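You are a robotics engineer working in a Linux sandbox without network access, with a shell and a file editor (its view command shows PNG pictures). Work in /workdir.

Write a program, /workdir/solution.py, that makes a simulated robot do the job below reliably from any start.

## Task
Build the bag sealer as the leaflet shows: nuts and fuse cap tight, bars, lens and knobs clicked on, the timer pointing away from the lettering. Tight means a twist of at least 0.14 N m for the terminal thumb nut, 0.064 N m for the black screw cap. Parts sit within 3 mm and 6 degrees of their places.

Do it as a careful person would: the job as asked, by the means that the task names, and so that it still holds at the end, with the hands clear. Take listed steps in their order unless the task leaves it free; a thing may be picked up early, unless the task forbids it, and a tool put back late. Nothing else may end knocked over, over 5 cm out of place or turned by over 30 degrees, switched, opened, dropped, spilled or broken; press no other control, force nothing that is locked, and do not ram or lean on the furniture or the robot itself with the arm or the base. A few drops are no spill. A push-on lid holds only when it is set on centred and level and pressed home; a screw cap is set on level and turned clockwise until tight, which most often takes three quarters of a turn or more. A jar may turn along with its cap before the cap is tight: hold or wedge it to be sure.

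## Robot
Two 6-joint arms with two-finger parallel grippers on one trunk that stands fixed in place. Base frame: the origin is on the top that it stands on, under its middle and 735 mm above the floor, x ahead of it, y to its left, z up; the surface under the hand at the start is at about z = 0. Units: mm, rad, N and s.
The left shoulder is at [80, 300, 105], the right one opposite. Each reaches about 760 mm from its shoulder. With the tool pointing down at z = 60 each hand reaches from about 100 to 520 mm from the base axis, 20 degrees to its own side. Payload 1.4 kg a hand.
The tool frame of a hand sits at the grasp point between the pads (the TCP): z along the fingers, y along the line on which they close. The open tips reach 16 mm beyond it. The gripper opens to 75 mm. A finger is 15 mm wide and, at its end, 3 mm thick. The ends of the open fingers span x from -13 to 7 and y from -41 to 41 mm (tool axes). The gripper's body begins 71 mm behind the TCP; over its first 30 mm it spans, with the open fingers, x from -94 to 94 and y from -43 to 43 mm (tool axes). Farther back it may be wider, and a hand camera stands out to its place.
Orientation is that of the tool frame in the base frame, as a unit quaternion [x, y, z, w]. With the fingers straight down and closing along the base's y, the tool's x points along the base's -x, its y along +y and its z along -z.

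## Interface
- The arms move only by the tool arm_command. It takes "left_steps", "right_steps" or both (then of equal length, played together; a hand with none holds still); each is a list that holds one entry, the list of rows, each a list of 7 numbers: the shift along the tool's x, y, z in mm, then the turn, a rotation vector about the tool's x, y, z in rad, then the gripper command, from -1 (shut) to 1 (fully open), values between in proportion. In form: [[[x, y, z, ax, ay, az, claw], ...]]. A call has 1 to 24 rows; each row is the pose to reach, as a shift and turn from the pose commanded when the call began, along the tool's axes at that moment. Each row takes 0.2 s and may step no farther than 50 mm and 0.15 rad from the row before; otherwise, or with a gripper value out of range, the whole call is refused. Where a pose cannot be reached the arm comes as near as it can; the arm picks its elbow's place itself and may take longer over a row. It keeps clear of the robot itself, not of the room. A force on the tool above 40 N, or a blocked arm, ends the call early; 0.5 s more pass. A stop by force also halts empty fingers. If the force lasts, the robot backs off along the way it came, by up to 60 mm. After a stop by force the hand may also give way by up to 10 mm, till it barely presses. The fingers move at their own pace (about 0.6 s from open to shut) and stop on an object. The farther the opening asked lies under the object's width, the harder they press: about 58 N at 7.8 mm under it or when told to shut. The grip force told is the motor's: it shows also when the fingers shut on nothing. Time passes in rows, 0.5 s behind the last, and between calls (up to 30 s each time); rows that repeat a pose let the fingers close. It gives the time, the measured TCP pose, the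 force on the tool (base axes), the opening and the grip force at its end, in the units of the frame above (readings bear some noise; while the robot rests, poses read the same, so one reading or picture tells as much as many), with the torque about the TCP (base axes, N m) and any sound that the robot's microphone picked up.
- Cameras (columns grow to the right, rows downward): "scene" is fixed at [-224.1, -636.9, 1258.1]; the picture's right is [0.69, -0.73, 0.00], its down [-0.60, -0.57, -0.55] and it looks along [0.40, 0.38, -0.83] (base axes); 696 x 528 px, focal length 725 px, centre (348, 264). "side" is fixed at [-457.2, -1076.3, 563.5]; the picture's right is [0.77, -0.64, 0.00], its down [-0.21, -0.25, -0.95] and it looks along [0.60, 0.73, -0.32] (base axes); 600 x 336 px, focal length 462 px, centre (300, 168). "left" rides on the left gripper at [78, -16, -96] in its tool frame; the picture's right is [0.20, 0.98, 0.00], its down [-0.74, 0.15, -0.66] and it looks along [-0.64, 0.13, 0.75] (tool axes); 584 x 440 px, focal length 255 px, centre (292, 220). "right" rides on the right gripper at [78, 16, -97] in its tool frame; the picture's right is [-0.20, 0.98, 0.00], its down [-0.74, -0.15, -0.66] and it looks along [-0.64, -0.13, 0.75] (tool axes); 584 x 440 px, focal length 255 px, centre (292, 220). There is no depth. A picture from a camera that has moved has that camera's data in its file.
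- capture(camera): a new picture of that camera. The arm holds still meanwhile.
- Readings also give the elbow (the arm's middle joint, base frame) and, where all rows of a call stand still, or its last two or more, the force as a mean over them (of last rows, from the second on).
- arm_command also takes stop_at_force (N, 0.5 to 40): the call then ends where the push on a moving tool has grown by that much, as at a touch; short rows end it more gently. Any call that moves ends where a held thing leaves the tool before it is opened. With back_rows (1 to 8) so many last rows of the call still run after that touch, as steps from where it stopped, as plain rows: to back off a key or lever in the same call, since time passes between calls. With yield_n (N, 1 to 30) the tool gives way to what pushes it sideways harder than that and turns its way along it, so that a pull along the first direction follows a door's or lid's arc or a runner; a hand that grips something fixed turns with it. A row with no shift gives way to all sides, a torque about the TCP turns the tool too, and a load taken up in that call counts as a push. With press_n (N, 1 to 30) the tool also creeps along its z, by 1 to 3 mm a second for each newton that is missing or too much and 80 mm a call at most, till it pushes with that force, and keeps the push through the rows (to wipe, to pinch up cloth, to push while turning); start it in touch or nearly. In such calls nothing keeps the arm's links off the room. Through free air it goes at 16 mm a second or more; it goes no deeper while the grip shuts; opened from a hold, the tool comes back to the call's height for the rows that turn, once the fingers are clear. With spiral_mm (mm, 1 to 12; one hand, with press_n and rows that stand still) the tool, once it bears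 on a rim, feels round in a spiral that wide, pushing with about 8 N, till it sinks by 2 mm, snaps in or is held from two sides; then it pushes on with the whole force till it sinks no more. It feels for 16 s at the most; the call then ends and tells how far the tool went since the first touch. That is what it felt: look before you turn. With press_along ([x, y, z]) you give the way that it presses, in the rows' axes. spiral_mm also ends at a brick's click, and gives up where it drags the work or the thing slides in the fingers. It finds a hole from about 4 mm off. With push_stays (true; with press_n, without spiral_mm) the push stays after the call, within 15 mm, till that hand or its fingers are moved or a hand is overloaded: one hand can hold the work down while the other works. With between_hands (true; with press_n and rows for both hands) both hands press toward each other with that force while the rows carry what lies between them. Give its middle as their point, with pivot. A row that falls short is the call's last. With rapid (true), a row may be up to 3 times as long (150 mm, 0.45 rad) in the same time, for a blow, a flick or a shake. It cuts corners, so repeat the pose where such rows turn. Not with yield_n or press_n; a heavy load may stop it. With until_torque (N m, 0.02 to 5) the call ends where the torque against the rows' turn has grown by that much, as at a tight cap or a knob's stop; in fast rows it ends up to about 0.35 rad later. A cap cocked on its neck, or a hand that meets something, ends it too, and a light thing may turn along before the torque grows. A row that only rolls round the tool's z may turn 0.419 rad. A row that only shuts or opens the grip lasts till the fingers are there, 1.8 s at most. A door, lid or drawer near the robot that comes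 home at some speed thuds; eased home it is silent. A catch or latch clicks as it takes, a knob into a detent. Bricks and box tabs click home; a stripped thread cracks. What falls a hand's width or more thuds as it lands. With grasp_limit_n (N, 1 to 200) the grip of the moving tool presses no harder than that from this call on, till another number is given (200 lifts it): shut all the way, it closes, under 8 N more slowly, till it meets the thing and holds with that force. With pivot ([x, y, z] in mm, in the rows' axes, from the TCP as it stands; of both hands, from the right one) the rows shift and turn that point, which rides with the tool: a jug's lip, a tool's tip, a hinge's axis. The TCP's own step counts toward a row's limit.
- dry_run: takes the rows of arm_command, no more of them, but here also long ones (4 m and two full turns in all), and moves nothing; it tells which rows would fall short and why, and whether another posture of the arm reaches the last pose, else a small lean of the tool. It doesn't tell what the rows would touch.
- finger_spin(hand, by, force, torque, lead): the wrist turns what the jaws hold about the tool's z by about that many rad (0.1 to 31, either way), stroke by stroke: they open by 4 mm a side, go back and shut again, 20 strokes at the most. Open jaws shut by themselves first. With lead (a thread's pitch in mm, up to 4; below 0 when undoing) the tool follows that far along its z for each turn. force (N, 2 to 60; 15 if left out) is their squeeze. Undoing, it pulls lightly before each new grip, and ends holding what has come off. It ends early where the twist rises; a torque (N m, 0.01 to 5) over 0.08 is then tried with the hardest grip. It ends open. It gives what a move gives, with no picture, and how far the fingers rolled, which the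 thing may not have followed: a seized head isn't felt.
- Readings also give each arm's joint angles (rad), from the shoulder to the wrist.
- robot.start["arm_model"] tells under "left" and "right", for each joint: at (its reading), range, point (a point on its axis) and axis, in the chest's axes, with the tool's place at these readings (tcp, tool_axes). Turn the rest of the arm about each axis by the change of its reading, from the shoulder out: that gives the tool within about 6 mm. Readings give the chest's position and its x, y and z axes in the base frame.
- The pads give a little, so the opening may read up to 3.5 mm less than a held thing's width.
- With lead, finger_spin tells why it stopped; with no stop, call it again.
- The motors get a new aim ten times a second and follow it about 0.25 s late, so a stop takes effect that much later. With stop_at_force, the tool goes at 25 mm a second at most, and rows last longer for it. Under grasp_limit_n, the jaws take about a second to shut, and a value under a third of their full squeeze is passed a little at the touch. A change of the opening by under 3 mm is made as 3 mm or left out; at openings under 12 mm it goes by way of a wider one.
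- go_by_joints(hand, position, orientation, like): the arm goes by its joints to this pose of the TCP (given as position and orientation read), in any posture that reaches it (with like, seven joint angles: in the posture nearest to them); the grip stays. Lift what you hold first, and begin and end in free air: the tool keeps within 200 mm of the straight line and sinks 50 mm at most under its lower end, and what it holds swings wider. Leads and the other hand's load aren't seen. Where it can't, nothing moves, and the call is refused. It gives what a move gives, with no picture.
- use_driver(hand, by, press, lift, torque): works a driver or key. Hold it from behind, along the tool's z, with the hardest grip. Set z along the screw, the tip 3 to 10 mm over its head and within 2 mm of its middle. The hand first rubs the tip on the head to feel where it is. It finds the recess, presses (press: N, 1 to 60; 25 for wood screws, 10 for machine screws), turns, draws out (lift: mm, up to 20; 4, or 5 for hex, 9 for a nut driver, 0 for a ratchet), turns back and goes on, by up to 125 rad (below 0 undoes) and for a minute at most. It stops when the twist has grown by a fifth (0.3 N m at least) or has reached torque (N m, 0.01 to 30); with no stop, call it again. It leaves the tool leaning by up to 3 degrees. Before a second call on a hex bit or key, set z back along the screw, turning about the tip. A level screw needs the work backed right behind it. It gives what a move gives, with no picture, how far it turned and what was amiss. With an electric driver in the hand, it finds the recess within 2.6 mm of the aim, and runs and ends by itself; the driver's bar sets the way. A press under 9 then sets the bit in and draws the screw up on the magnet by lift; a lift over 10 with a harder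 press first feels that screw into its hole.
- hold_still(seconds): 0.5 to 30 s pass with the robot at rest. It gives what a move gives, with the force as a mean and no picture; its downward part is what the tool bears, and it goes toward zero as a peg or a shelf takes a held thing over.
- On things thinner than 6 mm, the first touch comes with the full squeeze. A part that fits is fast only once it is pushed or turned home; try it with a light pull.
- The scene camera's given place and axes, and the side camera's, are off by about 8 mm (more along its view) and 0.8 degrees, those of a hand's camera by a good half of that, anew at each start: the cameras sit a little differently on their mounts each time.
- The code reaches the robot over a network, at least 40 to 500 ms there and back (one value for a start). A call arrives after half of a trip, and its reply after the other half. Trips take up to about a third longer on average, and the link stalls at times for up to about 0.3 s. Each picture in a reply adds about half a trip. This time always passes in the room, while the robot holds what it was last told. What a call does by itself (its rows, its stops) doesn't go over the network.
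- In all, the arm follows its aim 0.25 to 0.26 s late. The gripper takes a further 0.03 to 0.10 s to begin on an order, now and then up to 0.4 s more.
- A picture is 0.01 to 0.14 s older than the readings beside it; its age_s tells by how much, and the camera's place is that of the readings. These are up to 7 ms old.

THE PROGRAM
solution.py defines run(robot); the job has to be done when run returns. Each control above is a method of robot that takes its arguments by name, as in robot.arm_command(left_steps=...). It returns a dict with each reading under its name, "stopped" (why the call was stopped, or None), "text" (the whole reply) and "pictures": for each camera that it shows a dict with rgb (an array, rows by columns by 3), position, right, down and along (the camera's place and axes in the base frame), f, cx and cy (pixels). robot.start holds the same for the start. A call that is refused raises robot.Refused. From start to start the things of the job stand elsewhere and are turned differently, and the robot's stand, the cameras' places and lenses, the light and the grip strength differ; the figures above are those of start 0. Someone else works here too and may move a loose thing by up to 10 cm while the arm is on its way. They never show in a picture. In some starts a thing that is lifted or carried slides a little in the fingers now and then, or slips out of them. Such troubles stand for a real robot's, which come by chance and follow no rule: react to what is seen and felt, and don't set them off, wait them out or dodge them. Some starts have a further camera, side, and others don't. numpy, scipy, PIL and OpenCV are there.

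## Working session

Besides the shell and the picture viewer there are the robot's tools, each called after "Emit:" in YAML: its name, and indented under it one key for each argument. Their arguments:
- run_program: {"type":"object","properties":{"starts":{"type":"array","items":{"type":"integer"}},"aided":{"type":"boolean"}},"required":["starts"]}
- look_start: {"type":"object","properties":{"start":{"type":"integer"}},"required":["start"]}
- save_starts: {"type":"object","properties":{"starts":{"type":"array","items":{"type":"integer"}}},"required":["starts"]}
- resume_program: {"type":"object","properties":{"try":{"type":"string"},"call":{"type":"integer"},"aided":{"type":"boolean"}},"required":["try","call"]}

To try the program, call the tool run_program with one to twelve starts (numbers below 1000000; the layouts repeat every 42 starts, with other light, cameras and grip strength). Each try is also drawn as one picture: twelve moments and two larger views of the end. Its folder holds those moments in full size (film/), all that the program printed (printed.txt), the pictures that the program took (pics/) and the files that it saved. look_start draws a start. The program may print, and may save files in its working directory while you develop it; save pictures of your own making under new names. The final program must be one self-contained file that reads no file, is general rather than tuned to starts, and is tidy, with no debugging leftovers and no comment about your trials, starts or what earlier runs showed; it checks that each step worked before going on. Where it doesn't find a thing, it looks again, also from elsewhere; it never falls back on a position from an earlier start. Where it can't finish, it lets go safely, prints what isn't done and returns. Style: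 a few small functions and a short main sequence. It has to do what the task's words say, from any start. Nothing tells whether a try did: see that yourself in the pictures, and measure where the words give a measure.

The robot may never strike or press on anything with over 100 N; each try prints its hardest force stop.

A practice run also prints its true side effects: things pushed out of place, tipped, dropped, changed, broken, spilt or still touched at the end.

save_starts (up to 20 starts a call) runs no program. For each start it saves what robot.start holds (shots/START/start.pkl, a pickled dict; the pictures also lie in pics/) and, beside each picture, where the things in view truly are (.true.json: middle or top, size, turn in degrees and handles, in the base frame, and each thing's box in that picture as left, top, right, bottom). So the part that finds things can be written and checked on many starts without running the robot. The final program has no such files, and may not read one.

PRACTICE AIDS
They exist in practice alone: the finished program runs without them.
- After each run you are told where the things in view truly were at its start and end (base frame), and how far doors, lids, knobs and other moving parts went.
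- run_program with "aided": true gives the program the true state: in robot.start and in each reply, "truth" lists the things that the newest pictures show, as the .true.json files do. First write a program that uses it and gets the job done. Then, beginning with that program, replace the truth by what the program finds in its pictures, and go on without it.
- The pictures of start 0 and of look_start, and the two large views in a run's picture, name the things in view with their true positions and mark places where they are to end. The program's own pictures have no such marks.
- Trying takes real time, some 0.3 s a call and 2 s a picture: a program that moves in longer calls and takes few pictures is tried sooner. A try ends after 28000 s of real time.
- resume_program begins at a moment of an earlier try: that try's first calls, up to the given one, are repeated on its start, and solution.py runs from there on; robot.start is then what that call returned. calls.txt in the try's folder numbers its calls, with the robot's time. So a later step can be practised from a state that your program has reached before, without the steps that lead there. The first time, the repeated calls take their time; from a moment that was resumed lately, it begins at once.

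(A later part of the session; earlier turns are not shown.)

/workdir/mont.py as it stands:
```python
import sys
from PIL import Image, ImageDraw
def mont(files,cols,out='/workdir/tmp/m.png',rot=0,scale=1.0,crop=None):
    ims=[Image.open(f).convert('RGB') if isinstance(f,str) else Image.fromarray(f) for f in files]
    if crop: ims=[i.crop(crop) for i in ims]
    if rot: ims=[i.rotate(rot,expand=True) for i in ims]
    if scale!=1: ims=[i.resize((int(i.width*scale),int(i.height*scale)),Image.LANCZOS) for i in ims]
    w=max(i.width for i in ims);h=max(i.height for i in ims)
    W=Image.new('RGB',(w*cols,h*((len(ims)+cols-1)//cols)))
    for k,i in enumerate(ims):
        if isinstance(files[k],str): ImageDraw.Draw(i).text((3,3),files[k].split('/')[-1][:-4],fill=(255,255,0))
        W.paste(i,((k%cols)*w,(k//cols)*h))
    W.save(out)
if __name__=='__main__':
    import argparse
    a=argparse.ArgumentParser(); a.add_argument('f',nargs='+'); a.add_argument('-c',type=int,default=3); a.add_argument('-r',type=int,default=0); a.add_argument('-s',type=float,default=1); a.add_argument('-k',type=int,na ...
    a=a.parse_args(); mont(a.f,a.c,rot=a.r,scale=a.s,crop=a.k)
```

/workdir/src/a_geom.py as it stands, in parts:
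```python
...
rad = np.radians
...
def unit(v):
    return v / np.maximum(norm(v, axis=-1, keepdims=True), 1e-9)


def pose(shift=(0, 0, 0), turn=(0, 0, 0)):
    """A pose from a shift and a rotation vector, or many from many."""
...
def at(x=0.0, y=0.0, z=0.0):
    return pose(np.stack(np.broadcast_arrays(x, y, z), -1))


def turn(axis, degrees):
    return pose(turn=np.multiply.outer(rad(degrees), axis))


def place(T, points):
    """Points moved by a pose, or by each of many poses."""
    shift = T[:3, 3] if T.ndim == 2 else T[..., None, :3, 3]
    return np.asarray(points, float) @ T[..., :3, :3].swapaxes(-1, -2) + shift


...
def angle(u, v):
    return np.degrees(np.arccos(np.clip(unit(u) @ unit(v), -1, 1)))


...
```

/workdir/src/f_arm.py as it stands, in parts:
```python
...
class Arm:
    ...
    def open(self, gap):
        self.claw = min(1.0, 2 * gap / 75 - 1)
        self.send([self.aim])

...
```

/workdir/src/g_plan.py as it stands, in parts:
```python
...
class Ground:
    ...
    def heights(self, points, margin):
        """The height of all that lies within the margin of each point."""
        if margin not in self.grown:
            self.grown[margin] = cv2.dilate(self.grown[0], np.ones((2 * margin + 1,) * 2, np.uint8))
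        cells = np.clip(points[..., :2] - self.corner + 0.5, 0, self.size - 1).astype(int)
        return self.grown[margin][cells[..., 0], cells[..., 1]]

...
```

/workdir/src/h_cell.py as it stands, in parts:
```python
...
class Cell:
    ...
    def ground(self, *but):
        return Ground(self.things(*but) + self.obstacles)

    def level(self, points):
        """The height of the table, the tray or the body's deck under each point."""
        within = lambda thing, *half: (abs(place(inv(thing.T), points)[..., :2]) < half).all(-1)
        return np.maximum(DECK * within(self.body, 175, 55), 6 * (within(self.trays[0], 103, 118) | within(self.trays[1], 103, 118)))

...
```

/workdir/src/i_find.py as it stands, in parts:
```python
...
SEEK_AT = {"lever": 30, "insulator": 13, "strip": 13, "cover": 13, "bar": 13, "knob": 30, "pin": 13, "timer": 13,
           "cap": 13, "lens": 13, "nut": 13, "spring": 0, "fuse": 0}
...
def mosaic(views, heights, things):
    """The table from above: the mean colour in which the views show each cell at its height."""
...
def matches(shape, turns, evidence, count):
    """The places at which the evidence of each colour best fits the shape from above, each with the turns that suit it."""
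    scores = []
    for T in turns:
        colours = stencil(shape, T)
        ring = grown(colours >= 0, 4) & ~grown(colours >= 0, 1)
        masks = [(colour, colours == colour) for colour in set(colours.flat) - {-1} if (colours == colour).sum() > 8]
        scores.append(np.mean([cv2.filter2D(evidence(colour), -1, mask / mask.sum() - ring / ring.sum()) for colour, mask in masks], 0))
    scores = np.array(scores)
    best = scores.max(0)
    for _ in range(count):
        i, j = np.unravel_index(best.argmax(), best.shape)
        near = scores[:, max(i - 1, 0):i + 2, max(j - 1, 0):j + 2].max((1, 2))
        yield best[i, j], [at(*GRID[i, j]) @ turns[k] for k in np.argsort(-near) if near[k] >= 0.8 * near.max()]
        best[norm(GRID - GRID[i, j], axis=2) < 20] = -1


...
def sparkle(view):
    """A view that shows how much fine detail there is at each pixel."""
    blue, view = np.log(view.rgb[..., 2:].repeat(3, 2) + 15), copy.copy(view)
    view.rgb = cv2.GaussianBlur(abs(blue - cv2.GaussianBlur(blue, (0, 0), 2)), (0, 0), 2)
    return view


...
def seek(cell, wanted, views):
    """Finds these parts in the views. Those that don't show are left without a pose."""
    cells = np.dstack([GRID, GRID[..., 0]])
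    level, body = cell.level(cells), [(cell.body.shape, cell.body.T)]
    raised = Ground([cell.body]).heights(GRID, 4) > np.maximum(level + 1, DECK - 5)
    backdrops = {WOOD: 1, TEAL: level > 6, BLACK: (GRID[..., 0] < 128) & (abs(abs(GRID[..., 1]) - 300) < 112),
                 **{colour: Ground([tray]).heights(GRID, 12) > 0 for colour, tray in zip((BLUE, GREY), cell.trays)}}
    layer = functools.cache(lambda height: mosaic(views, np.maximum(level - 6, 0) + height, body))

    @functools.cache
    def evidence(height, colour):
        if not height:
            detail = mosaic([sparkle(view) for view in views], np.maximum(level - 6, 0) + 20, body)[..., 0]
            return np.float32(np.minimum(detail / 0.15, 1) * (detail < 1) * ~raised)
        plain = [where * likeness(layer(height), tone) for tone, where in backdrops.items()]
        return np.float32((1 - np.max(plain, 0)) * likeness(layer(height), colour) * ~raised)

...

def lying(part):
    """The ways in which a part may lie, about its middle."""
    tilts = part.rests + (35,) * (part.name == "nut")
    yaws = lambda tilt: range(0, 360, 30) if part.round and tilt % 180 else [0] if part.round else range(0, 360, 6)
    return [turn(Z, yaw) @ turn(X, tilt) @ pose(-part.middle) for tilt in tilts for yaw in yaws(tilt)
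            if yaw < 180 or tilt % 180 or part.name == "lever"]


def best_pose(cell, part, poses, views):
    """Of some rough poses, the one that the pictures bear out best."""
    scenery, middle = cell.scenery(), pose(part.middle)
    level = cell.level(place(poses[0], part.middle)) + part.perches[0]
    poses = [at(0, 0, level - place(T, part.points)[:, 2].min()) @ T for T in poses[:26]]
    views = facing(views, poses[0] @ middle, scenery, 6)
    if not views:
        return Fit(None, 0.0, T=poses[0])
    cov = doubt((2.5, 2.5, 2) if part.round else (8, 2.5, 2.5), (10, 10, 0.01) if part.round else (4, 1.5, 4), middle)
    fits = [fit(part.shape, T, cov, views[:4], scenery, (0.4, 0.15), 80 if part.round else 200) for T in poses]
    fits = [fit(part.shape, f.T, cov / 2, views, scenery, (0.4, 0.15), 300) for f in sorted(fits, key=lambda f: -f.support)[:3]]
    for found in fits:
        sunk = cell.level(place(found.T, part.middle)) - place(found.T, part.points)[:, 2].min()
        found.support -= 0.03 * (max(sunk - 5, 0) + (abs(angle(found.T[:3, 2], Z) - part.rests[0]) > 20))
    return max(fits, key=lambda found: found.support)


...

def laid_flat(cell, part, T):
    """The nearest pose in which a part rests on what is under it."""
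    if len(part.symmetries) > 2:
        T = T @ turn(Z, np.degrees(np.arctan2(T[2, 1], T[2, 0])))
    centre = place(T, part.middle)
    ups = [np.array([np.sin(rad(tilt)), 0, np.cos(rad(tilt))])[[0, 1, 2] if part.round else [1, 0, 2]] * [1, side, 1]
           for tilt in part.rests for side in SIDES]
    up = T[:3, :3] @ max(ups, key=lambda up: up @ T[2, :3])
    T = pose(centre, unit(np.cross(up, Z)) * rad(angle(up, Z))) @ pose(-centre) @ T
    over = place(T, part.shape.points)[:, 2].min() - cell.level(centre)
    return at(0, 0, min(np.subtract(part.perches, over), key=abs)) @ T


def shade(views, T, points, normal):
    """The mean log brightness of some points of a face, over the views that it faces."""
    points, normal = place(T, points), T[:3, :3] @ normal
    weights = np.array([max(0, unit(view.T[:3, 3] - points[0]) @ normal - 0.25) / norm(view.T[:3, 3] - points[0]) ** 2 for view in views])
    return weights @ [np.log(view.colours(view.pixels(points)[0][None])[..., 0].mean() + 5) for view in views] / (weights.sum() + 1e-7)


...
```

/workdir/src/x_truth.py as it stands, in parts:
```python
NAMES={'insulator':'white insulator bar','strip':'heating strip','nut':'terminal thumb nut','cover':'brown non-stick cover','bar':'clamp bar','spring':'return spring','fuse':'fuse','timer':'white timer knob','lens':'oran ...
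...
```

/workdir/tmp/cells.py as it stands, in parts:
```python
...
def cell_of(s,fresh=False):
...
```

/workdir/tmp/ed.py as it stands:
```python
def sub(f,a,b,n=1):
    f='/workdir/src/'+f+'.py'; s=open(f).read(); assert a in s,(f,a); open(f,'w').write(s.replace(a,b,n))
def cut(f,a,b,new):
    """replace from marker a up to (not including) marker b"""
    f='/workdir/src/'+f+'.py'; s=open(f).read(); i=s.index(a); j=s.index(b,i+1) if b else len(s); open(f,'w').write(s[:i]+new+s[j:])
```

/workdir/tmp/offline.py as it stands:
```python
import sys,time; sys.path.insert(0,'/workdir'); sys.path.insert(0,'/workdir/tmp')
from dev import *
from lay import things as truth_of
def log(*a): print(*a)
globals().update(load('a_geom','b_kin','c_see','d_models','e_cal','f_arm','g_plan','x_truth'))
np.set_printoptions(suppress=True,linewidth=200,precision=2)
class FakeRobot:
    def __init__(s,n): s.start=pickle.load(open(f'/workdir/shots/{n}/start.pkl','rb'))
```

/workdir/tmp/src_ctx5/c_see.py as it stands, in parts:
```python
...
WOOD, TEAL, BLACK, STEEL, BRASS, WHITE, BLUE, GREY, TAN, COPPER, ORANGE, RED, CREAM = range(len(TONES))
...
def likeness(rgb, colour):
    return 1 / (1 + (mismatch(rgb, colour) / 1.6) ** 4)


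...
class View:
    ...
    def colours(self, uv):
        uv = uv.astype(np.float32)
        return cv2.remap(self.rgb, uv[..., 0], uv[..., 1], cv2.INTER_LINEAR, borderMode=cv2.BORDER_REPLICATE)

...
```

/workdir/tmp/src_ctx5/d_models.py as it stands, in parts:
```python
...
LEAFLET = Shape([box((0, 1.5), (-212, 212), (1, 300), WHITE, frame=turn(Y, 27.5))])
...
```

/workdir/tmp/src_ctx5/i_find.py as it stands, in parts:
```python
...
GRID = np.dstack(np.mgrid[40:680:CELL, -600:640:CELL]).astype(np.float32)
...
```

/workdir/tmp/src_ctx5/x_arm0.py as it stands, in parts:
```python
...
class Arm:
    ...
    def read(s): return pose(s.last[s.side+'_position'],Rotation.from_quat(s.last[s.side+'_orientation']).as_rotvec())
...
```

```bash
cd /workdir && cat src/j_move.py src/x_log.py src/x_truth.py src/e6.py
```

```text
# ---------------------------------------------------------------- taking a part

def clamped(part, grip, hold):
    """How a part that lies between the open fingers will sit once they have shut on it."""
    axis = hold[:3, 2] if part.round else hold[:3, :3] @ grip.tool[:3, 1]
    wanted = unit(axis * [1, 0, 1]) if part.round else Y
    contact = place(hold, grip.contact)
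    return pose(contact * [1, 0, 1], np.cross(axis, wanted)) @ pose(-contact) @ hold


def handles(part, hold, points):
    """Points of the part, in the tool's frame, that have to be in place: one for a round part, else two."""
    return place(hold, np.add(points, [[0, 0, 0]] if part.round else [[-60, 0, 0], [60, 0, 0]]))


def pick(cell, arm, part, grip):
    """Comes down on a part step by step, looking at it after each, grips it and lifts it."""
    ground, known, views = cell.ground(part), part.T, []
    arm.open(ground.opening(known @ grip.tool, grip.width))
    top = cell.approach(arm, known @ grip.tool, 40)
    lean, spin = 0.5 if part.steady else 4, 0.01 if len(part.symmetries) > 2 else 2
    cov = doubt((3, 3, 2), (lean, lean, spin), inv(known) @ pose(place(known, part.middle)))
    for height in [*range(top, 30, -25), 14, 0]:
        goal = arm.raised(part.T @ grip.tool, height)
        arm.creep(goal)
        if height < 30:
            arm.settle(arm.forward(goal), handles(part, inv(grip.tool), grip.contact), 1.2)
        views.append(arm.look())
        found = fit(part.shape, known, cov, views, cell.scenery(part), (0.3, 0.1), 300)
        part.T = moved(known, found.steps[-1])
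        log('    see h%d'%height,np.array(found.supports), twist(inv(known)@part.T)*DEG, 'miss', twist(inv(arm.tool)@part.T@grip.tool)*DEG)
        snap(views[-1],[(part.shape,part.T)],'p_'+part.name)
        if found.support < 0.3:
            raise Trouble(f"the {part.name} is not where it was")
    arm.hold = arm.taken = clamped(part, grip, inv(arm.tool) @ part.T)
    arm.shut(part.squeeze)
    log('  gap', arm.gap, 'width', grip.width, arm.reply[arm.side+'_grasp_force'])
    if abs(arm.gap - grip.width + 1) > 2.5:
        arm.open(grip.width + 10)
        raise Trouble(f"the fingers did not shut on the {part.name} alone")
    arm.load, arm.grip, part.T = part, grip, None
    arm.creep(arm.raised(arm.tool, 25))
    cell.measure(arm, arm.look())


def release(cell, arm):
    part, tool = arm.load, arm.tool
    part.T, arm.load = arm.held, None
    arm.open(min(cell.ground(part).opening(tool, arm.grip.width), arm.grip.width + 12))
    arm.creep(arm.raised(tool, 25))


def set_down(cell, arm, T):
    """Lays the part down in about this pose, which may be a little aslant, and lets it go."""
    part, tool = arm.load, T @ arm.grip.tool
    top = cell.approach(arm, tool, 25)
    cell.measure(arm, arm.look())
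    points = place(tool @ arm.hold, part.points)
    for height in (*range(top, 10, -20), -2):
        arm.creep(arm.raised(at(0, 0, cell.level(points.mean(0)) - points[:, 2].min()) @ tool, height), 3)
    release(cell, arm)
    part.T, part.steady = laid_flat(cell, part, part.T), True


# ---------------------------------------------------------------- putting a part in its place

def above(arm, seat):
    """How far the held part still is from its seat, along the way in."""
    return place(inv(seat) @ arm.held, arm.load.middle)[2] - arm.load.middle[2]


def before(arm, entry, distance):
    """The joint angles that hold the part this far before its entry; from above, those that differ in the shoulder alone."""
    if entry[2, 2] > 0.9:
        return (arm.swung if distance < 10 else arm.raised)(entry @ inv(arm.hold), distance)
    return arm.raised(entry @ at(0, 0, min(distance, 8)) @ inv(arm.hold), max(distance - 8, 0))


def line_up(cell, arm, entry, tolerance):
    """Brings the part to 5 mm before its entry, till the picture shows it there."""
    for _ in range(4):
        cell.measure(arm, cell.locate(arm))
        goal, points = arm.forward(before(arm, entry, 5)), handles(arm.load, arm.hold, arm.load.shape.points[:, 2].min() * Z)
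        miss = place(goal, points) - place(arm.tool, points)
        log('  miss', miss.ravel(), 'tilt %.1f'%angle(goal[:3,2],arm.tool[:3,2]), 't', arm.reply['t'])
        if norm(miss[:, :2], axis=1).max() < tolerance and abs(miss[:, 2]).max() < 2.5:
            return
        arm.settle(goal, points, 0.7 * tolerance)


def lower(arm, height):
    """Lowers the hand by the shoulder alone, so that friction keeps the other joints where they are."""
    aim, q = arm.chain.solve(np.array([arm.aim, arm.read]))[0]
    rows = int(height / 2) + 1
    path = np.tile(aim, (rows, 1))
    path[:, 1] = q[1] + STICTION[1] + np.arange(1, rows + 1) / rows * height / norm(arm.read[:2, 3] - arm.chain.points[0, :2])
    arm.play(path)


def stir(arm, seat, force):
    """Leans on the part lightly and pushes it round in a circle, so that it finds its way."""
    across, along, way = seat[:3, :3].T * [[force], [force], [-4]]
    rock = seat[:3, 2] * 100 * force * (not arm.load.round)
    arm.bear([arm.strain(way + np.cos(a) * across + np.sin(a) * along, np.sin(1.5 * a) * rock) for a in np.arange(20) * np.pi / 5]
             + [arm.strain(way)] * 2)


def slide_in(arm, seat):
    """Feeds the part toward its seat, stirring it where it catches. True if it gets to its stop."""
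    part, forces = arm.load, [1.5, 2.2, 3.0]
    while (left := above(arm, seat) - part.stop) > 1.2:
        step = min(left + 0.5, 6)
        arm.creep(arm.joints(pose(-step * seat[:3, 2]) @ arm.tool), 2.5)
        state(arm,seat,'  slid')
        if left - (above(arm, seat) - part.stop) < 0.35 * step:
            if not forces:
                return False
            stir(arm, seat, forces.pop(0))
            state(arm,seat,'  stirred')
    return True


def insert(cell, arm, seat):
    """Brings the held part over its seat and slides it in."""
    part, upright = arm.load, seat[2, 2] > 0.9
    entry = seat @ at(0, 0, part.depth)
    top = cell.approach(arm, entry @ at(0, 0, 0 if upright else 8) @ inv(arm.hold), 25)
    cell.measure(arm, cell.locate(arm))
    for distance in range(top, 15, -20):
        arm.creep(before(arm, entry, distance))
    for _ in range(3):
        arm.creep(before(arm, entry, 6))
        line_up(cell, arm, entry, 0.45 if part.name in ("insulator", "lever") else 0.8)
        state(arm,seat,'  lined')
        if upright:
            lower(arm, above(arm, entry) + 4)
            state(arm,seat,'  lowered')
        if slide_in(arm, seat):
            return
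        truth_log(cell,arm,part)
    raise Trouble(f"the {part.name} does not go in")


def relax(arm):
    for _ in range(2):
        arm.bear(np.zeros((2, 6)))


def push_home(arm, seat):
    """Pushes the part harder and harder till it clicks."""
    for force in (6, 10, 14, 18, 22, 26, 30, 33):
        strain = arm.strain(-force * seat[:3, 2])
        arm.bear([(arm.lag + strain) / 2, strain, strain, strain])
        state(arm,seat,'  push %d'%force)
        if "click" in arm.reply["text"]:
            break
    relax(arm)
    state(arm,seat,'  relaxed')


# ---------------------------------------------------------------- screwing

def tighten(cell, part):
    """Turns a nut or cap clockwise, stroke by stroke with a grip that slips when it is tight."""
    arm, grip, tools = best_stroke(cell, part)
    log('stroke',arm.side,len(tools)*7.5,'lean %.0f'%angle(tools[0,:3,2],-Z))
    arm.open(grip.width + 14)
    top = cell.approach(arm, tools[0], 25)
    cell.locate(arm)
    for height in (*range(top, 10, -20), 0):
        arm.creep(arm.raised(tools[0], height))
    for k in range(30):
        cell.locate(arm); truth_log(cell,arm,part)
        arm.settle(tools[0], place(inv(grip.tool), grip.contact[None]), 1.5)
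        arm.shut(10 if part.twist>.1 else 6)
        path = arm.solve(tools)[0]
        arm.trace(path + arm.strain(-2 * Z))
        r=arm.reply; log('  stroke',k,'gap',arm.gap,r[arm.side+'_grasp_force'],'torque',r[arm.side+'_wrist_torque'],'F',r[arm.side+'_wrist_force'],'lag',arm.lag*1000,'t',r['t'])
        arm.open(grip.width + 14)
        arm.trace(path[::-1])
        if screw_done(part,k): break
    arm.creep(arm.raised(arm.tool, 25))
import pickle,time,re,traceback
LOG=open('log.txt','w')
np.set_printoptions(suppress=True,linewidth=200,precision=1)
def log(*a): print(*a,file=LOG,flush=True)
DEG=np.r_[1,1,1,57.3,57.3,57.3]
SNAPS=[0]
def snap(view,items,name):
    SNAPS[0]+=1
    pickle.dump(dict(rgb=cv2.imencode('.jpg',np.clip(view.rgb,0,255).astype(np.uint8)[...,::-1],[1,95])[1],T=view.T,items=[([k for k,s in SHAPES.items() if s is sh] or ['body'])[0:1]+[T] for sh,T in items],gap=view.arm.gap,mount=view.arm.mount),open('s%03d_%s.pkl'%(SNAPS[0],name),'wb'))
def sound(arm):
    return ' | '.join(l for l in arm.reply['text'].split('\n') if l and not re.match(r'(t:|stops so far|left_|right_|chest|(left|right) joints allow)',l))
def heard(arm):
    if sound(arm) and arm.reply['t']>0: log('      >>',sound(arm)[:200],[k for k in arm.reply if not re.match(r'(t$|left|right|chest|stopped|text|pictures|truth)',k)])
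def state(arm,seat,tag):
    D=inv(seat)@arm.held
    log(tag,D[:3,3],'tilt %.1f'%angle(D[:3,2],Z),'' if len(arm.load.symmetries)>2 else 'yaw %.1f'%np.degrees(np.arctan2(D[1,0],D[0,0])),'F',np.array(arm.reply[arm.side+'_wrist_force'])@seat[:3,:3],'gap',arm.gap)
def truth_log(cell,arm,part): pass
CREEP=open('creep.txt','w')
def crept(arm,start,change):
    print(arm.side,arm.load.name if arm.load else '-',*('%.4f'%v for v in np.r_[start,change,arm.chain.solve(arm.read)[0][0]-start-change,arm.lead(start+change,np.ones(6))]),file=CREEP,flush=True)
NAMES={'insulator':'white insulator bar','strip':'heating strip','nut':'terminal thumb nut','cover':'brown non-stick cover','bar':'clamp bar','spring':'return spring','fuse':'fuse','timer':'white timer knob','lens':'orange lamp lens','cap':'black screw cap','lever':'sealer arm','pin':'red hinge pin','knob':'black push knob'}
def guess(part,t,sign=1):
    C=at(*t['centre'])@turn(Z,t['yaw'])
    R=turn(X,90) if part.name=='pin' else turn(X,sign*t['tilt'])
    return C@R@pose(-part.middle)
TRUTH={}
def watch(robot):
    cap=robot.capture
    def take(T):
        for t in T: TRUTH[(t['name'],round(t['centre'][0]/8),round(t['centre'][1]/8))]=t
    take(robot.start['truth'])
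    def capture(**k):
        r=cap(**k); take(r.get('truth',[])); robot.truth=r.get('truth',[]); return r
    robot.capture=capture
def from_truth(cell):
    get=lambda n:[t for t in TRUTH.values() if t['name']==n]; flat=lambda t:at(*t['centre'][:2])@turn(Z,t['yaw'])
    find_furniture(cell); seen={}; SH=cell.body.T@inv(flat(get('sealer body')[0])); SH=at(*(cell.body.T-flat(get('sealer body')[0]))[:3,3])
    for p in cell.parts:
        k=seen[p.name]=seen.get(p.name,-1)+1; t=get(NAMES[p.name])[k]; best=None
        G=[guess(p,t)]
        if t['tilt']>2 or p.name=='pin':
            C=at(*t['centre']); G=[C@turn(Z,y)@turn(X,90 if p.name=='pin' else t['tilt'])@pose(-p.middle) for y in (np.arange(0,360,30) if p.round else t['yaw']+np.array([0,180]))]
        for T in G:
            T=SH@T
            V=sorted([v for v in cell.views if v.pixels(T[:3,3])[1] and v.cast(cell.scenery(),place(T,p.middle[None]))[0][0]>-1],key=lambda v:norm(v.T[:3,3]-T[:3,3]))[:5]
            F=fit(p.shape,T,doubt(3,12 if len(G)>2 else 1,pose(p.middle)),V,cell.scenery(),slack=(.5,.15),count=200)
            if best is None or F.support>best.support: best=F
        p.T=best.T; p.steady=t['tilt']<2; p.T=laid_flat(cell,p,p.T) if p.steady and p.name!='fuse' else p.T
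        if p.name=='lever': cell.rest.T=p.T
        if p.name=='cap': settle_down(cell,p,facing(cell.views,p.T@pose(p.middle),cell.scenery(p),6))
        log(p.name,'%.2f'%best.support,place(p.T,p.middle),t['centre'],'tilt %.0f'%angle(p.T[:3,2],Z),t['tilt'])
def true_of(robot,part,B):
    L=[t for t in robot.truth if t['name']==NAMES[part.name]]; b=[t for t in robot.truth if t['name']=='sealer body']
    if b: B=at(*b[0]['centre'][:2])@turn(Z,b[0]['yaw'])
    want=place(B@part.seat,part.middle)
    if not L: return None
    t=min(L,key=lambda t:norm(t['centre']-want)); return (t['centre']-want)@B[:3,:3],t['tilt'],(t['yaw']-np.degrees(np.arctan2(B[1,0],B[0,0]))+180)%360-180
def truth_log(cell,arm,part):
    arm.robot.capture(camera=arm.side); LAST[0]=r=true_of(arm.robot,part,cell.body.T); log('  TRUE',part.name,r)
LAST=[None]
HIST=[]
def screw_done(part,k):
    if k==0: HIST.clear()
    HIST.append(None if LAST[0] is None else LAST[0][2])
    return len(HIST)>3 and None not in HIST[-3:] and abs(HIST[-1]-HIST[-3])<10
def run(robot):
    watch(robot); cell=Cell(robot); cell.survey(); from_truth(cell); log('t',cell.arms[0].reply['t'],'cpu',time.process_time())
    for part in cell.parts:
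        try:
            log('==',part.name,'t',max(a.reply['t'] for a in cell.arms),'cpu %.0f'%time.process_time()); final=False
            while not final:
                arm,grip,part.T,goal,final=plan(cell,part)
                pick(cell,arm,part,grip)
                if not final: set_down(cell,arm,goal); truth_log(cell,arm,part)
            insert(cell,arm,goal); truth_log(cell,arm,part)
            if part.name=='knob':
                H=cell.body.T@HINGE; tool=arm.tool
                arm.trace(arm.solve(H@turn(Y,np.linspace(0,9.5,10))@inv(H)@tool)[0]); goal=H@turn(Y,9.5)@inv(H)@goal; state(arm,goal,'  swung'); truth_log(cell,arm,part)
            if part.clicks: push_home(arm,goal); truth_log(cell,arm,part)
            release(cell,arm); part.T=cell.body.T@part.seat
            if part.twist: tighten(cell,part)
            v=arm.look(); snap(v,[(part.shape,part.T)],'r_'+part.name); truth_log(cell,arm,part)
        except Trouble as e:
            log('TROUBLE',e)
            for arm in cell.arms:
                if arm.load: release(cell,arm)
                arm.creep(arm.raised(arm.tool,40))
    for arm in cell.arms: cell.travel(arm,posture(arm,*PARKED))
    log('end cpu',time.process_time())
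```

View /workdir/start0/pics/000_scene.png

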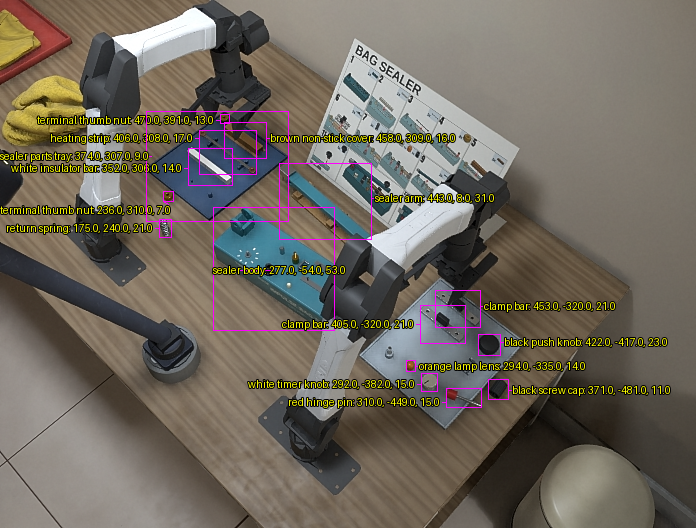

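```bash
cd /workdir && cat tmp/det2.py tmp/one.py tmp/cells.py dev.py; ls tmp | head -100
```

```text
exec(open('/workdir/tmp/cells.py').read())
for s in map(int,sys.argv[1:]):
    c,V=cell_of(s); t1=time.time(); print('START',s); seek(c,c.parts,c.views); print('TIME',s,time.time()-t1); report(c,truth_of(s))
    for p in c.parts:
        if p.name in RIMS and p.T is not None:
            W=[v for v in V if v.tag==NAMES[p.name]]; F=fit(p.shape,p.T,doubt(2,2,pose(p.middle)),W,c.scenery(p),(1,.3)); p.T=F.T; print('CLOSE',turn_round(p,W),np.array(F.supports))
exec(open('/workdir/tmp/cells.py').read())
for a in sys.argv[1:]:
    s,n=a.split(':'); c,V=cell_of(int(s)); print(a,[(np.array(t['centre'])+c.shift,t['tilt']) for t in truth_of(int(s)) if t['name']==NAMES[n]]); seek(c,[p for p in c.parts if p.name==n],c.views)
exec(open('/workdir/tmp/det1.py').read())
def cell_of(s,fresh=False):
    c,V=old_cell(s); f=f'/workdir/tmp/cell{s}.pkl'
    if fresh or not os.path.exists(f):
        find_furniture(c); pickle.dump(([a.flaws for a in c.arms],c.body.T,[t.T for t in c.trays],c.obstacles[-1].T),open(f,'wb'))
    else:
        fl,c.body.T,tr,lf=pickle.load(open(f,'rb'))
        for a,x in zip(c.arms,fl): a.flaws=x
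        for t,T in zip(c.trays,tr): t.T=T
        c.obstacles.append(Thing('leaflet',LEAFLET,lf)); c.place_views(); c.parts[8].T=c.trays[1].T@SOCKET@at(0,0,6)
    for v in V: v.T=moved(v.read,v.slopes@v.arm.flaws)@v.arm.mount
    b=[t for t in truth_of(s) if t['name']=='sealer body'][0]; c.shift=np.r_[c.body.T[:2,3]-b['centre'][:2],0]
    return c,V
if sys.argv[0].endswith('cells.py'):
    for s in sys.argv[1:]: cell_of(int(s),True)
import sys, json, pickle, glob, os
import numpy as np, cv2
from PIL import Image
from mont import mont
def load(*names):
    g={'__name__':'dev_'+names[0]}
    import types
    m=types.ModuleType(g['__name__']); sys.modules[g['__name__']]=m
    for n in names: exec(compile(open(f'/workdir/src/{n}.py').read(),f'/workdir/src/{n}.py','exec'),m.__dict__)
    return {k:v for k,v in m.__dict__.items() if not k.startswith('__')}
def pic(path):
    j=json.load(open(path[:-4]+'.json')); j['rgb']=np.array(Image.open(path).convert('RGB')); return j
STARTS=[1,2,3,7,9,10,12,16]
def data(s,run='014'):
    D=pickle.load(open(f'/workdir/runs/{run}_start{s}/data.pkl','rb'))
    for v in D['views']: v['pic']['rgb']=cv2.imdecode(v['pic']['rgb'],1)
    return D
body1.pkl
body2.pkl
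bodyfit.py
bodyfit2.py
bodyfit3.py
c1.py
cal1.py
cal2.py
cal3.py
cal4.py
cal5.py
cams0.pkl
cams1.pkl
cams2.pkl
cams2.py
cams3.pkl
cams4_1.pkl
cams4_9.pkl
cell1.pkl
cell10.pkl
cell12.pkl
cell16.pkl
cell2.pkl
cell3.pkl
cell7.pkl
cell9.pkl
cells.py
close.py
col0.py
col1.py
colours.pkl
common.py
cover.py
crops.py
det0.py
det1.py
det2.py
ed.py
fing0.py
fing1.pkl
fing1.py
fing2.pkl
fing2.py
fing3.py
fing4.py
fing5.py
fing6.py
fing7.py
fing8.pkl
fing8.py
fr1.py
fr2.py
lay.py
leaf.py
leaf2.py
lens1.py
lens2.py
m.png
marks3.pkl
mos.py
o1.txt
o2.txt
offline.py
one.py
partfit.py
parts.pkl
plan1.py
play1.py
rect.py
refit.py
refit2.py
refit3.py
refit4.py
refit5.py
sp1.py
sp2.py
sp3.py
sp4.py
src_ctx5
trayfit.py
trayfit2.py
trayview.py
tri.py
why.py
```

```bash
cd /workdir && cat tmp/det1.py; (python3 tmp/one.py 7:pin 12:pin > tmp/o1.txt 2>&1 &) ; python3 tmp/one.py 16:pin 2:insulator > tmp/o2.txt 2>&1; sleep 5; cat tmp/o1.txt tmp/o2.txt | cut -c1-200 | head -60
```

```text
exec(open('/workdir/tmp/offline.py').read())
import types
mod=load('a_geom','b_kin','c_see','d_models','e_cal','f_arm','g_plan','h_cell','i_find','x_truth','x_dev'); globals().update(mod); sys.modules['dev_a_geom'].log=log; sys.modules['dev_a_geom'].heard=lambda a:None; sys.modules['dev_a_geom'].DEG=np.r_[1,1,1,57.3,57.3,57.3]
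def old_cell(s):
    src=open('/workdir/tmp/common.py').read(); g=dict(globals()); exec(src[src.index('OPEN='):],g); V,D=g['views_of'](s)
    R=FakeRobot(s); R.start['arm_model']=D['model']; c=Cell(R)
    for v in V:
        v.arm=c.arms[v.side=='right']; v.arm.mount=v.mount; v.slopes=v.D
    c.views=[v for v in V if v.tag=='survey']; c.place_views(); return c,V
def report(c,TT):
    b=[t for t in TT if t['name']=='sealer body'][0]; print('BODY',c.body.T[:2,3]-b['centre'][:2],'yaw %.1f'%((np.degrees(np.arctan2(c.body.T[1,0],c.body.T[0,0]))-b['yaw']+180)%360-180),'trays',[round(np.degrees(np.arctan2(t.T[1,0],t.T[0,0]))) for t in c.trays])
    for p in c.parts:
        L=[t for t in TT if t['name']==NAMES[p.name]]
        if p.T is None: print('RES',p.name,'NOT FOUND',[t['centre'] for t in L]); continue
        if not L: continue
        m=place(p.T,p.middle); t=min(L,key=lambda t:norm(t['centre']-m)); d=m-t['centre']; d[:2]-=c.body.T[:2,3]-b['centre'][:2]; tilt=angle(p.T[:3,2],Z); tilt=abs(tilt-90) if p.name=='pin' else tilt
        dy=(np.degrees(np.arctan2(p.T[1,0],p.T[0,0]))-t['yaw']+180)%360-180
        bad=norm(d[:2])>7 or abs(d[2])>2.5 or abs(tilt-t['tilt'])>6 or (len(p.symmetries)==1 and abs(dy)>8)
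        if bad: print('RES',p.name,d,'tilt %.0f/%d'%(tilt,t['tilt']),'dyaw %.0f'%dy)
if len(sys.argv)>1 and sys.argv[0].endswith("det1.py"):
  for s in map(int,sys.argv[1:]):
    t0=time.time(); c,V=old_cell(s); find_furniture(c); t1=time.time(); seek(c,c.parts,c.views); print('TIME',s,t1-t0,time.time()-t1); report(c,truth_of(s))
7:pin [(array([ 345.47, -246.22,   15.  ]), 0)]
    pin 0.44 1 0.39 [ 383.21 -219.33   13.24] 89
    pin 0.44 1 0.52 [401.74 380.23  10.7 ] 99
    pin 0.44 2 0.11 [501.67 256.38   5.38] 99
    pin 0.43 1 0.44 [399.97 494.22  14.4 ] 94
    pin 0.43 2 0.30 [504.84 269.51  10.9 ] 89
    pin 0.43 2 0.36 [506.02 341.6   10.8 ] 87
      down pin False 89.7 6.2  0.63 0.53
12:pin [(array([ 325.65, -332.57,   15.  ]), 0)]
    pin 0.44 1 0.20 [ 295.99 -320.53    7.95] 66
    pin 0.41 1 0.38 [ 314.1  -289.51   13.98] 90
    pin 0.41 1 0.02 [ 332.48 -320.51    7.7 ] 60
    pin 0.40 1 0.20 [453.36 532.51  19.89] 96
    pin 0.39 1 0.51 [401.54 389.16  11.99] 97
    pin 0.39 2 0.17 [472.72  -9.19   7.05] 97
      down pin False 89.9 4.4  0.55 0.54
16:pin [(array([ 324.94, -343.21,   15.  ]), 0)]
    pin 0.46 2 0.14 [684.15 220.33   9.83] 103
    pin 0.46 2 0.20 [681.52 257.85  13.79] 89
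    pin 0.44 2 0.20 [516.17 217.69   8.1 ] 98
    pin 0.43 1 0.13 [682.37 203.64  17.88] 89
    pin 0.43 2 0.27 [523.54 136.81  10.34] 88
    pin 0.43 1 0.31 [ 316.48 -372.2    14.51] 80
2:insulator [(array([354.09, 283.31,  14.  ]), 0)]
    insulator 0.89 3 0.24 [673.7   61.51   4.94] 70
    insulator 0.88 3 0.33 [675.42   3.82   9.33] 24
    insulator 0.86 3 0.30 [669.59  -3.5   10.08] 22
    insulator 0.85 3 0.23 [673.33  70.8    5.24] 70
    insulator 0.82 3 0.29 [675.51 -37.36   7.5 ] 68
    insulator 0.80 3 0.24 [675.75 112.17   6.74] 19
```

```bash
cd /workdir && cat > tmp/ev.py <<'E'
exec(open('/workdir/tmp/cells.py').read())
out=[]
for a in sys.argv[1:]:
    s,n=a.split(':'); c,V=cell_of(int(s)); t=[t for t in truth_of(int(s)) if t['name']==NAMES[n]][0]; p=np.array(t['centre'])+c.shift
    cells=np.dstack([GRID,GRID[...,0]]); level=c.level(cells); body=[(c.body.shape,c.body.T)]
    L=mosaic(c.views,np.maximum(level-6,0)+13,body)
    i,j=int((p[0]-40)/2),int((p[1]+600)/2); sl=np.s_[i-40:i+40,j-40:j+40]
    row=[L[sl]]+[np.dstack([likeness(L[sl],k)*255]*3) for k in (RED,STEEL,GREY,WOOD)]
    out.append(np.hstack(row)); 
    r=L[sl].reshape(-1,3); k=np.argsort(-(r[:,0]-r[:,1]))[:20]; print(r[k].mean(0), likeness(r[k],RED).mean())
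Image.fromarray(cv2.resize(np.clip(np.vstack(out),0,255).astype(np.uint8),None,fx=3,fy=3,interpolation=0)).save('/workdir/tmp/m.png')
E
python3 tmp/ev.py 7:pin 12:pin 16:pin
```

```text
[181.69  53.52  46.76] 0.99383736
[180.78  54.45  45.87] 0.9923166
[192.98  55.92  46.26] 0.99985397
```

View /workdir/tmp/m.png

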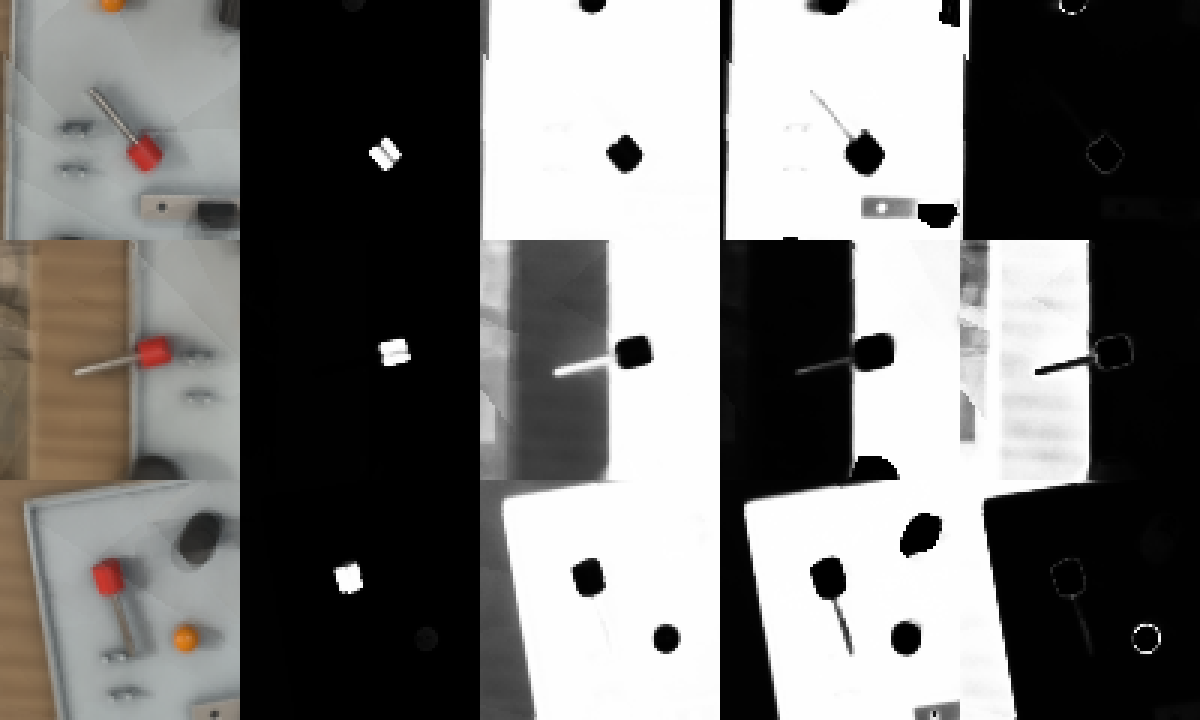

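```bash
cd /workdir && cat > tmp/p1.py <<'E'
exec(open('/workdir/tmp/ed.py').read())
f='/workdir/src/i_find.py'
sub(f,"""        masks = [(colour, colours == colour) for colour in set(colours.flat) - {-1} if (colours == colour).sum() > 8]
        scores.append(np.mean([cv2.filter2D(evidence(colour), -1, mask / mask.sum() - ring / ring.sum()) for colour, mask in masks], 0))
""","""        masks = {colour: colours == colour for colour in set(colours.flat) - {-1} if (colours == colour).sum() > 8}
        shown = [cv2.filter2D(evidence(colour), -1, mask / mask.sum() - ring / ring.sum()) for colour, mask in masks.items()]
        scores.append(np.average(shown, 0, [0.3 if colour == STEEL else 1 for colour in masks]))
""")
sub(f,"""    level, body = cell.level(cells), [(cell.body.shape, cell.body.T)]
""","""    level, body = cell.level(cells), [(thing.shape, thing.T) for thing in (cell.body, cell.obstacles[-1])]
""")
cut(f,"def lying(part):","def best_pose",'''def lying(part):
    """The ways in which a part may lie, about the spot that shows best."""
    tilts = part.rests + (35,) * (part.name == "nut")
    spot, step = (9 * Z, 15) if part.name == "pin" else (part.middle, 30 if part.round else 6)
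    yaws = lambda tilt: range(0, 360 if tilt % 180 or part.name == "lever" else 1 if part.round else 180, step)
    return [turn(Z, yaw) @ turn(X, tilt) @ pose(-spot) for tilt in tilts for yaw in yaws(tilt)]


''')
cut(f,"def laid_flat(","def shade",'''def laid_flat(cell, part, T):
    """The nearest pose in which a part rests on what is under it."""
    side, centre = unit(T[2, :3] * [part.round, 1, 0] + 1e-6 * Y), place(T, part.middle)
    up = T[:3, :3] @ max((np.sin(tilt) * side + np.cos(tilt) * Z for tilt in rad(part.rests)), key=lambda up: up @ T[2, :3])
    T = pose(centre, unit(np.cross(up, Z)) * rad(angle(up, Z))) @ pose(-centre) @ T
    over = place(T, part.shape.points)[:, 2].min() - cell.level(centre)
    return at(0, 0, min(np.subtract(part.perches, over), key=abs)) @ T


''')
E
python3 tmp/p1.py; cat > tmp/ev2.py <<'E'
exec(open('/workdir/tmp/cells.py').read())
out=[]
for a in sys.argv[1:]:
    s=int(a); c,V=cell_of(s)
    cells=np.dstack([GRID,GRID[...,0]]); level=c.level(cells); body=[(c.body.shape,c.body.T),(LEAFLET,c.obstacles[-1].T)]
    L=mosaic(c.views,np.maximum(level-6,0)+20,body)
    D=mosaic([sparkle(v) for v in c.views],np.maximum(level-6,0)+20,body)[...,0]
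    t=[t for t in truth_of(s) if t['name']==NAMES['spring']][0]; p=np.array(t['centre'])+c.shift; i,j=int((p[0]-40)/2),int((p[1]+600)/2); print(p,D[i-3:i+4,j-3:j+4].mean())
    out.append(np.hstack([L[:270],np.dstack([D[:270]*(D[:270]<1)*800]*3)]))
Image.fromarray(np.clip(np.vstack(out),0,255).astype(np.uint8)).save('/workdir/tmp/m.png')
E
python3 tmp/ev2.py 3 16 12
```

```text
[142.02 407.9   21.  ] 0.08587396
[113.94 245.79  21.  ] 0.19471696
[200.65 315.43  21.  ] 0.19582622Traceback (most recent call last):
  File "/workdir/tmp/p1.py", line 3, in <module>
    sub(f,"""        masks = [(colour, colours == colour) for colour in set(colours.flat) - {-1} if (colours == colour).sum() > 8]
    ~~~^^^^^^^^^^^^^^^^^^^^^^^^^^^^^^^^^^^^^^^^^^^^^^^^^^^^^^^^^^^^^^^^^^^^^^^^^^^^^^^^^^^^^^^^^^^^^^^^^^^^^^^^^^^^^^^^^^^^^^^^^^^
            scores.append(np.mean([cv2.filter2D(evidence(colour), -1, mask / mask.sum() - ring / ring.sum()) for colour, mask in masks], 0))
            ^^^^^^^^^^^^^^^^^^^^^^^^^^^^^^^^^^^^^^^^^^^^^^^^^^^^^^^^^^^^^^^^^^^^^^^^^^^^^^^^^^^^^^^^^^^^^^^^^^^^^^^^^^^^^^^^^^^^^^^^^^^^^^^^
    ...<2 lines>...
            scores.append(np.average(shown, 0, [0.3 if colour == STEEL else 1 for colour in masks]))
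            ^^^^^^^^^^^^^^^^^^^^^^^^^^^^^^^^^^^^^^^^^^^^^^^^^^^^^^^^^^^^^^^^^^^^^^^^^^^^^^^^^^^^^^^^
    """)
    ^^^^
  File "<string>", line 2, in sub
FileNotFoundError: [Errno 2] No such file or directory: '/workdir/src//workdir/src/i_find.py.py'
```

View /workdir/tmp/m.png

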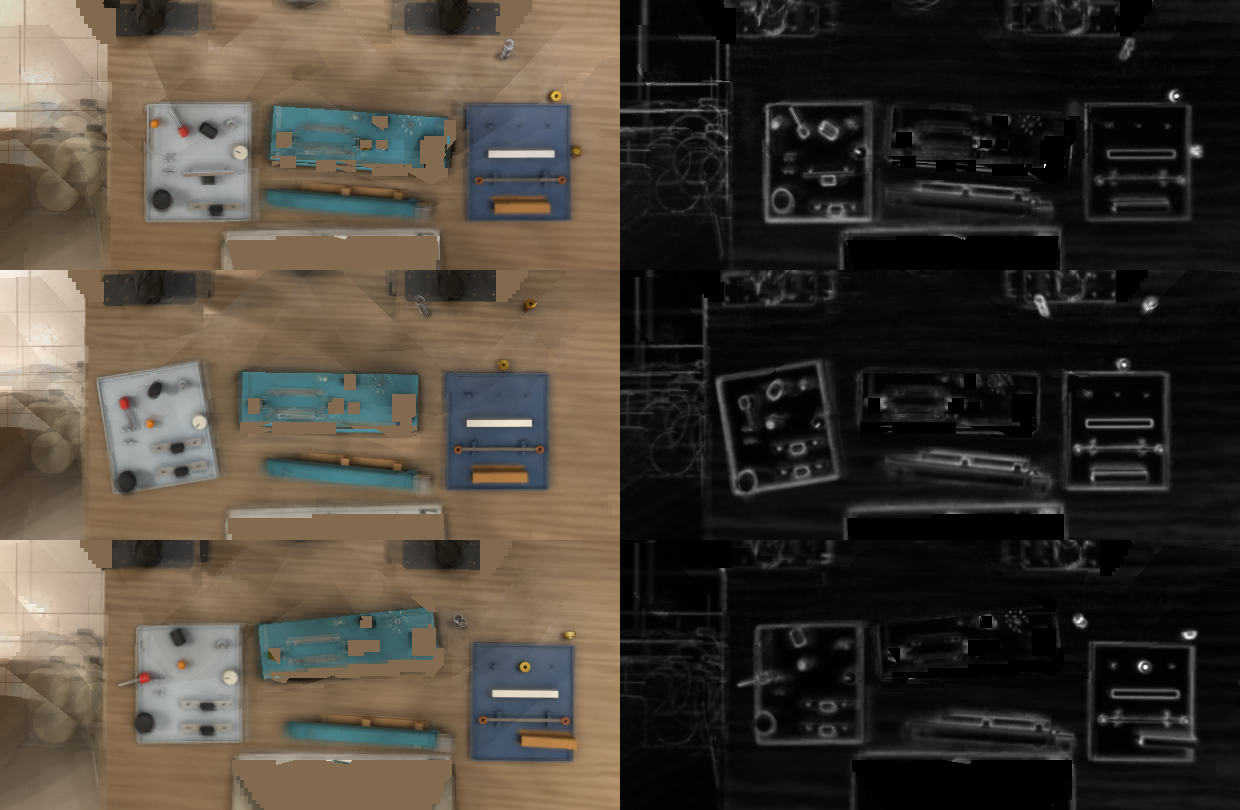

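```bash
cd /workdir && cat tmp/ed.py; sed -i "s#f='/workdir/src/i_find.py'#f='i_find'#" tmp/p1.py && cat >> tmp/p1.py <<'E'
sub(f,"""        free, best = cell.ground(cell.body, *cell.trays).heights(GRID, 4) == 0, part.sure
""","""        free, best = cell.ground(cell.body, *cell.trays).heights(GRID, 4) == 0, part.sure
        if not SEEK_AT[part.name]:
            free = free * np.where(cell.ground().heights(GRID, 12) > level + 2, 0.35, 1)
""")
sub(f,"lambda colour: evidence(SEEK_AT[part.name], colour) * free, 6)","lambda colour: evidence(SEEK_AT[part.name], colour) * np.float32(free), 6)")
sub('c_see',"[90, 85, 75, 245, 234, 213, 6]","[60, 56, 49, 245, 234, 213, 6]")
E
python3 tmp/p1.py; (python3 tmp/det2.py 1 2 3 7 > tmp/o1.txt 2>&1 &) ; python3 tmp/det2.py 9 10 12 16 > tmp/o2.txt 2>&1; sleep 15; cat tmp/o1.txt tmp/o2.txt | grep -E "START|RES|Error|TIME|down.*False|CLOSE True" | cut -c1-160 | head -120
```

```text
def sub(f,a,b,n=1):
    f='/workdir/src/'+f+'.py'; s=open(f).read(); assert a in s,(f,a); open(f,'w').write(s.replace(a,b,n))
def cut(f,a,b,new):
    """replace from marker a up to (not including) marker b"""
    f='/workdir/src/'+f+'.py'; s=open(f).read(); i=s.index(a); j=s.index(b,i+1) if b else len(s); open(f,'w').write(s[:i]+new+s[j:])
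START 1
      down bar False 0.2 0.1  0.69 0.61
      down bar False 0.5 0.4  0.71 0.63
      down pin False 14.0 2.7  0.64 0.56
TIME 1 47.496020793914795
CLOSE True [0.69 0.66]
START 2
      down nut False 25.3 3.6  0.73 0.58
TIME 2 68.45332956314087
CLOSE True [0.78 0.75]
START 3
      down nut False 42.1 5.2  0.61 0.51
TIME 3 77.69730401039124
RES bar NOT FOUND [[392.0, -184.0, 13.0], [453.0, -170.0, 21.0]]
RES spring NOT FOUND [[139.0, 406.0, 21.0]]
RES timer [-0.63 -0.82  0.12] tilt 0/0 dyaw 8
START 7
      down nut False 24.7 4.3  0.75 0.59
      down bar False 0.4 0.2  0.71 0.60
      down bar False 0.2 0.4  0.71 0.61
      down spring False 15.0 5.4  0.71 0.65
TIME 7 35.57071304321289
RES spring [-4.61  3.27 -3.15] tilt 15/0 dyaw 32
START 9
      down bar False 0.1 0.2  0.68 0.59
      down bar False 0.3 0.2  0.68 0.60
      down spring False 15.3 5.4  0.70 0.66
      down pin False 11.3 2.6  0.64 0.52
TIME 9 49.24204111099243
RES spring [-4.11  0.77 -2.08] tilt 16/0 dyaw 178
START 10
      down nut False 26.1 4.0  0.70 0.49
TIME 10 53.37740421295166
RES nut [ 7.1  -0.31 -0.16] tilt 26/28 dyaw -107
RES lens [-4.05 -5.13  0.28] tilt 0/180 dyaw -136
CLOSE True [0.73 0.74]
START 12
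      down bar False 0.3 1.0  0.65 0.55
      down bar False 0.3 0.6  0.58 0.52
      down timer False 6.1 1.7  0.63 0.58
      down knob False 0.9 5.1  0.67 0.67
TIME 12 60.171897411346436
RES timer [-0.89 -1.24 -0.84] tilt 6/0 dyaw 9
RES pin [-0.13 -1.78 -6.23] tilt 0/0 dyaw 1
RES knob [ 0.25 -2.65 -5.43] tilt 1/0 dyaw -23
START 16
      down bar False 0.4 0.2  0.66 0.56
      down spring False 19.4 6.9  0.54 0.63
TIME 16 53.507262229919434
RES spring [ 2.68 -0.07 -3.47] tilt 19/0 dyaw -69
```

```bash
cd /workdir && sed -n '/START 3/,/TIME 3/p' tmp/o1.txt | grep -E "bar|spring" | cut -c1-150; grep -h spring tmp/o1.txt tmp/o2.txt | cut -c1-120 | head -50
```

```text
    bar 0.84 17 0.73 [ 457.86 -168.9    19.98] 0
    bar 0.77 83 0.20 [ 433.63 -276.41   16.83] 73
    bar 0.76 88 0.24 [ 298.49 -187.19   24.3 ] 8
    bar 0.73 17 0.35 [ 404.52 -183.27    3.54] 2
    bar 0.39 5 0.22 [301.83 327.79  16.28] 10
    bar 0.37 20 0.26 [ 316.19 -154.26   26.29] 0
    bar 0.36 22 0.20 [ 449.95 -275.54   14.71] 107
    spring 0.53 2 0.41 [130.25 416.98   4.99] 105
    spring 0.46 1 0.30 [418.01  89.83  22.93] 30
    spring 0.39 1 0.13 [501.19 -79.6   18.75] 10
    spring 0.39 2 0.17 [676.59 260.4    9.21] 89
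    spring 0.37 1 0.04 [ 262.84 -577.59   14.73] 25
    spring 0.37 10 0.35 [ 398.15 -189.99   16.11] 117
      down bar True 0.4 1.0  0.71 0.70
    spring 0.50 1 0.73 [244.05 383.05  25.52] 3
      down spring True 3.4 1.3  0.72 0.72
    spring 0.57 1 0.78 [272.06 234.7   25.67] 0
      down spring True 0.3 0.4  0.77 0.78
    spring 0.53 2 0.41 [130.25 416.98   4.99] 105
    spring 0.46 1 0.30 [418.01  89.83  22.93] 30
    spring 0.39 1 0.13 [501.19 -79.6   18.75] 10
    spring 0.39 2 0.17 [676.59 260.4    9.21] 89
    spring 0.37 1 0.04 [ 262.84 -577.59   14.73] 25
    spring 0.37 10 0.35 [ 398.15 -189.99   16.11] 117
RES spring NOT FOUND [[139.0, 406.0, 21.0]]
    spring 0.64 7 0.68 [203.98 355.05  18.09] 15
      down spring False 15.0 5.4  0.71 0.65
RES spring [-4.61  3.27 -3.15] tilt 15/0 dyaw 32
    spring 0.70 5 0.71 [191.17 322.23  18.96] 15
      down spring False 15.3 5.4  0.70 0.66
RES spring [-4.11  0.77 -2.08] tilt 16/0 dyaw 178
    spring 0.63 1 0.73 [211.48 227.95  20.92] 4
      down spring True 4.0 1.7  0.74 0.73
    spring 0.61 5 0.70 [202.38 317.53  19.28] 1
      down spring True 1.1 0.8  0.69 0.69
    spring 0.72 2 0.27 [102.01 238.59   9.98] 61
    spring 0.48 5 0.31 [419.45  87.49  15.76] 27
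    spring 0.43 5 0.43 [432.52 186.87   7.88] 93
    spring 0.42 5 0.23 [425.76 171.41  17.55] 31
    spring 0.41 1 0.51 [116.86 245.76  17.89] 19
    spring 0.40 3 0.16 [402.61  32.8    5.65] 87
      down spring False 19.4 6.9  0.54 0.63
RES spring [ 2.68 -0.07 -3.47] tilt 19/0 dyaw -69
```

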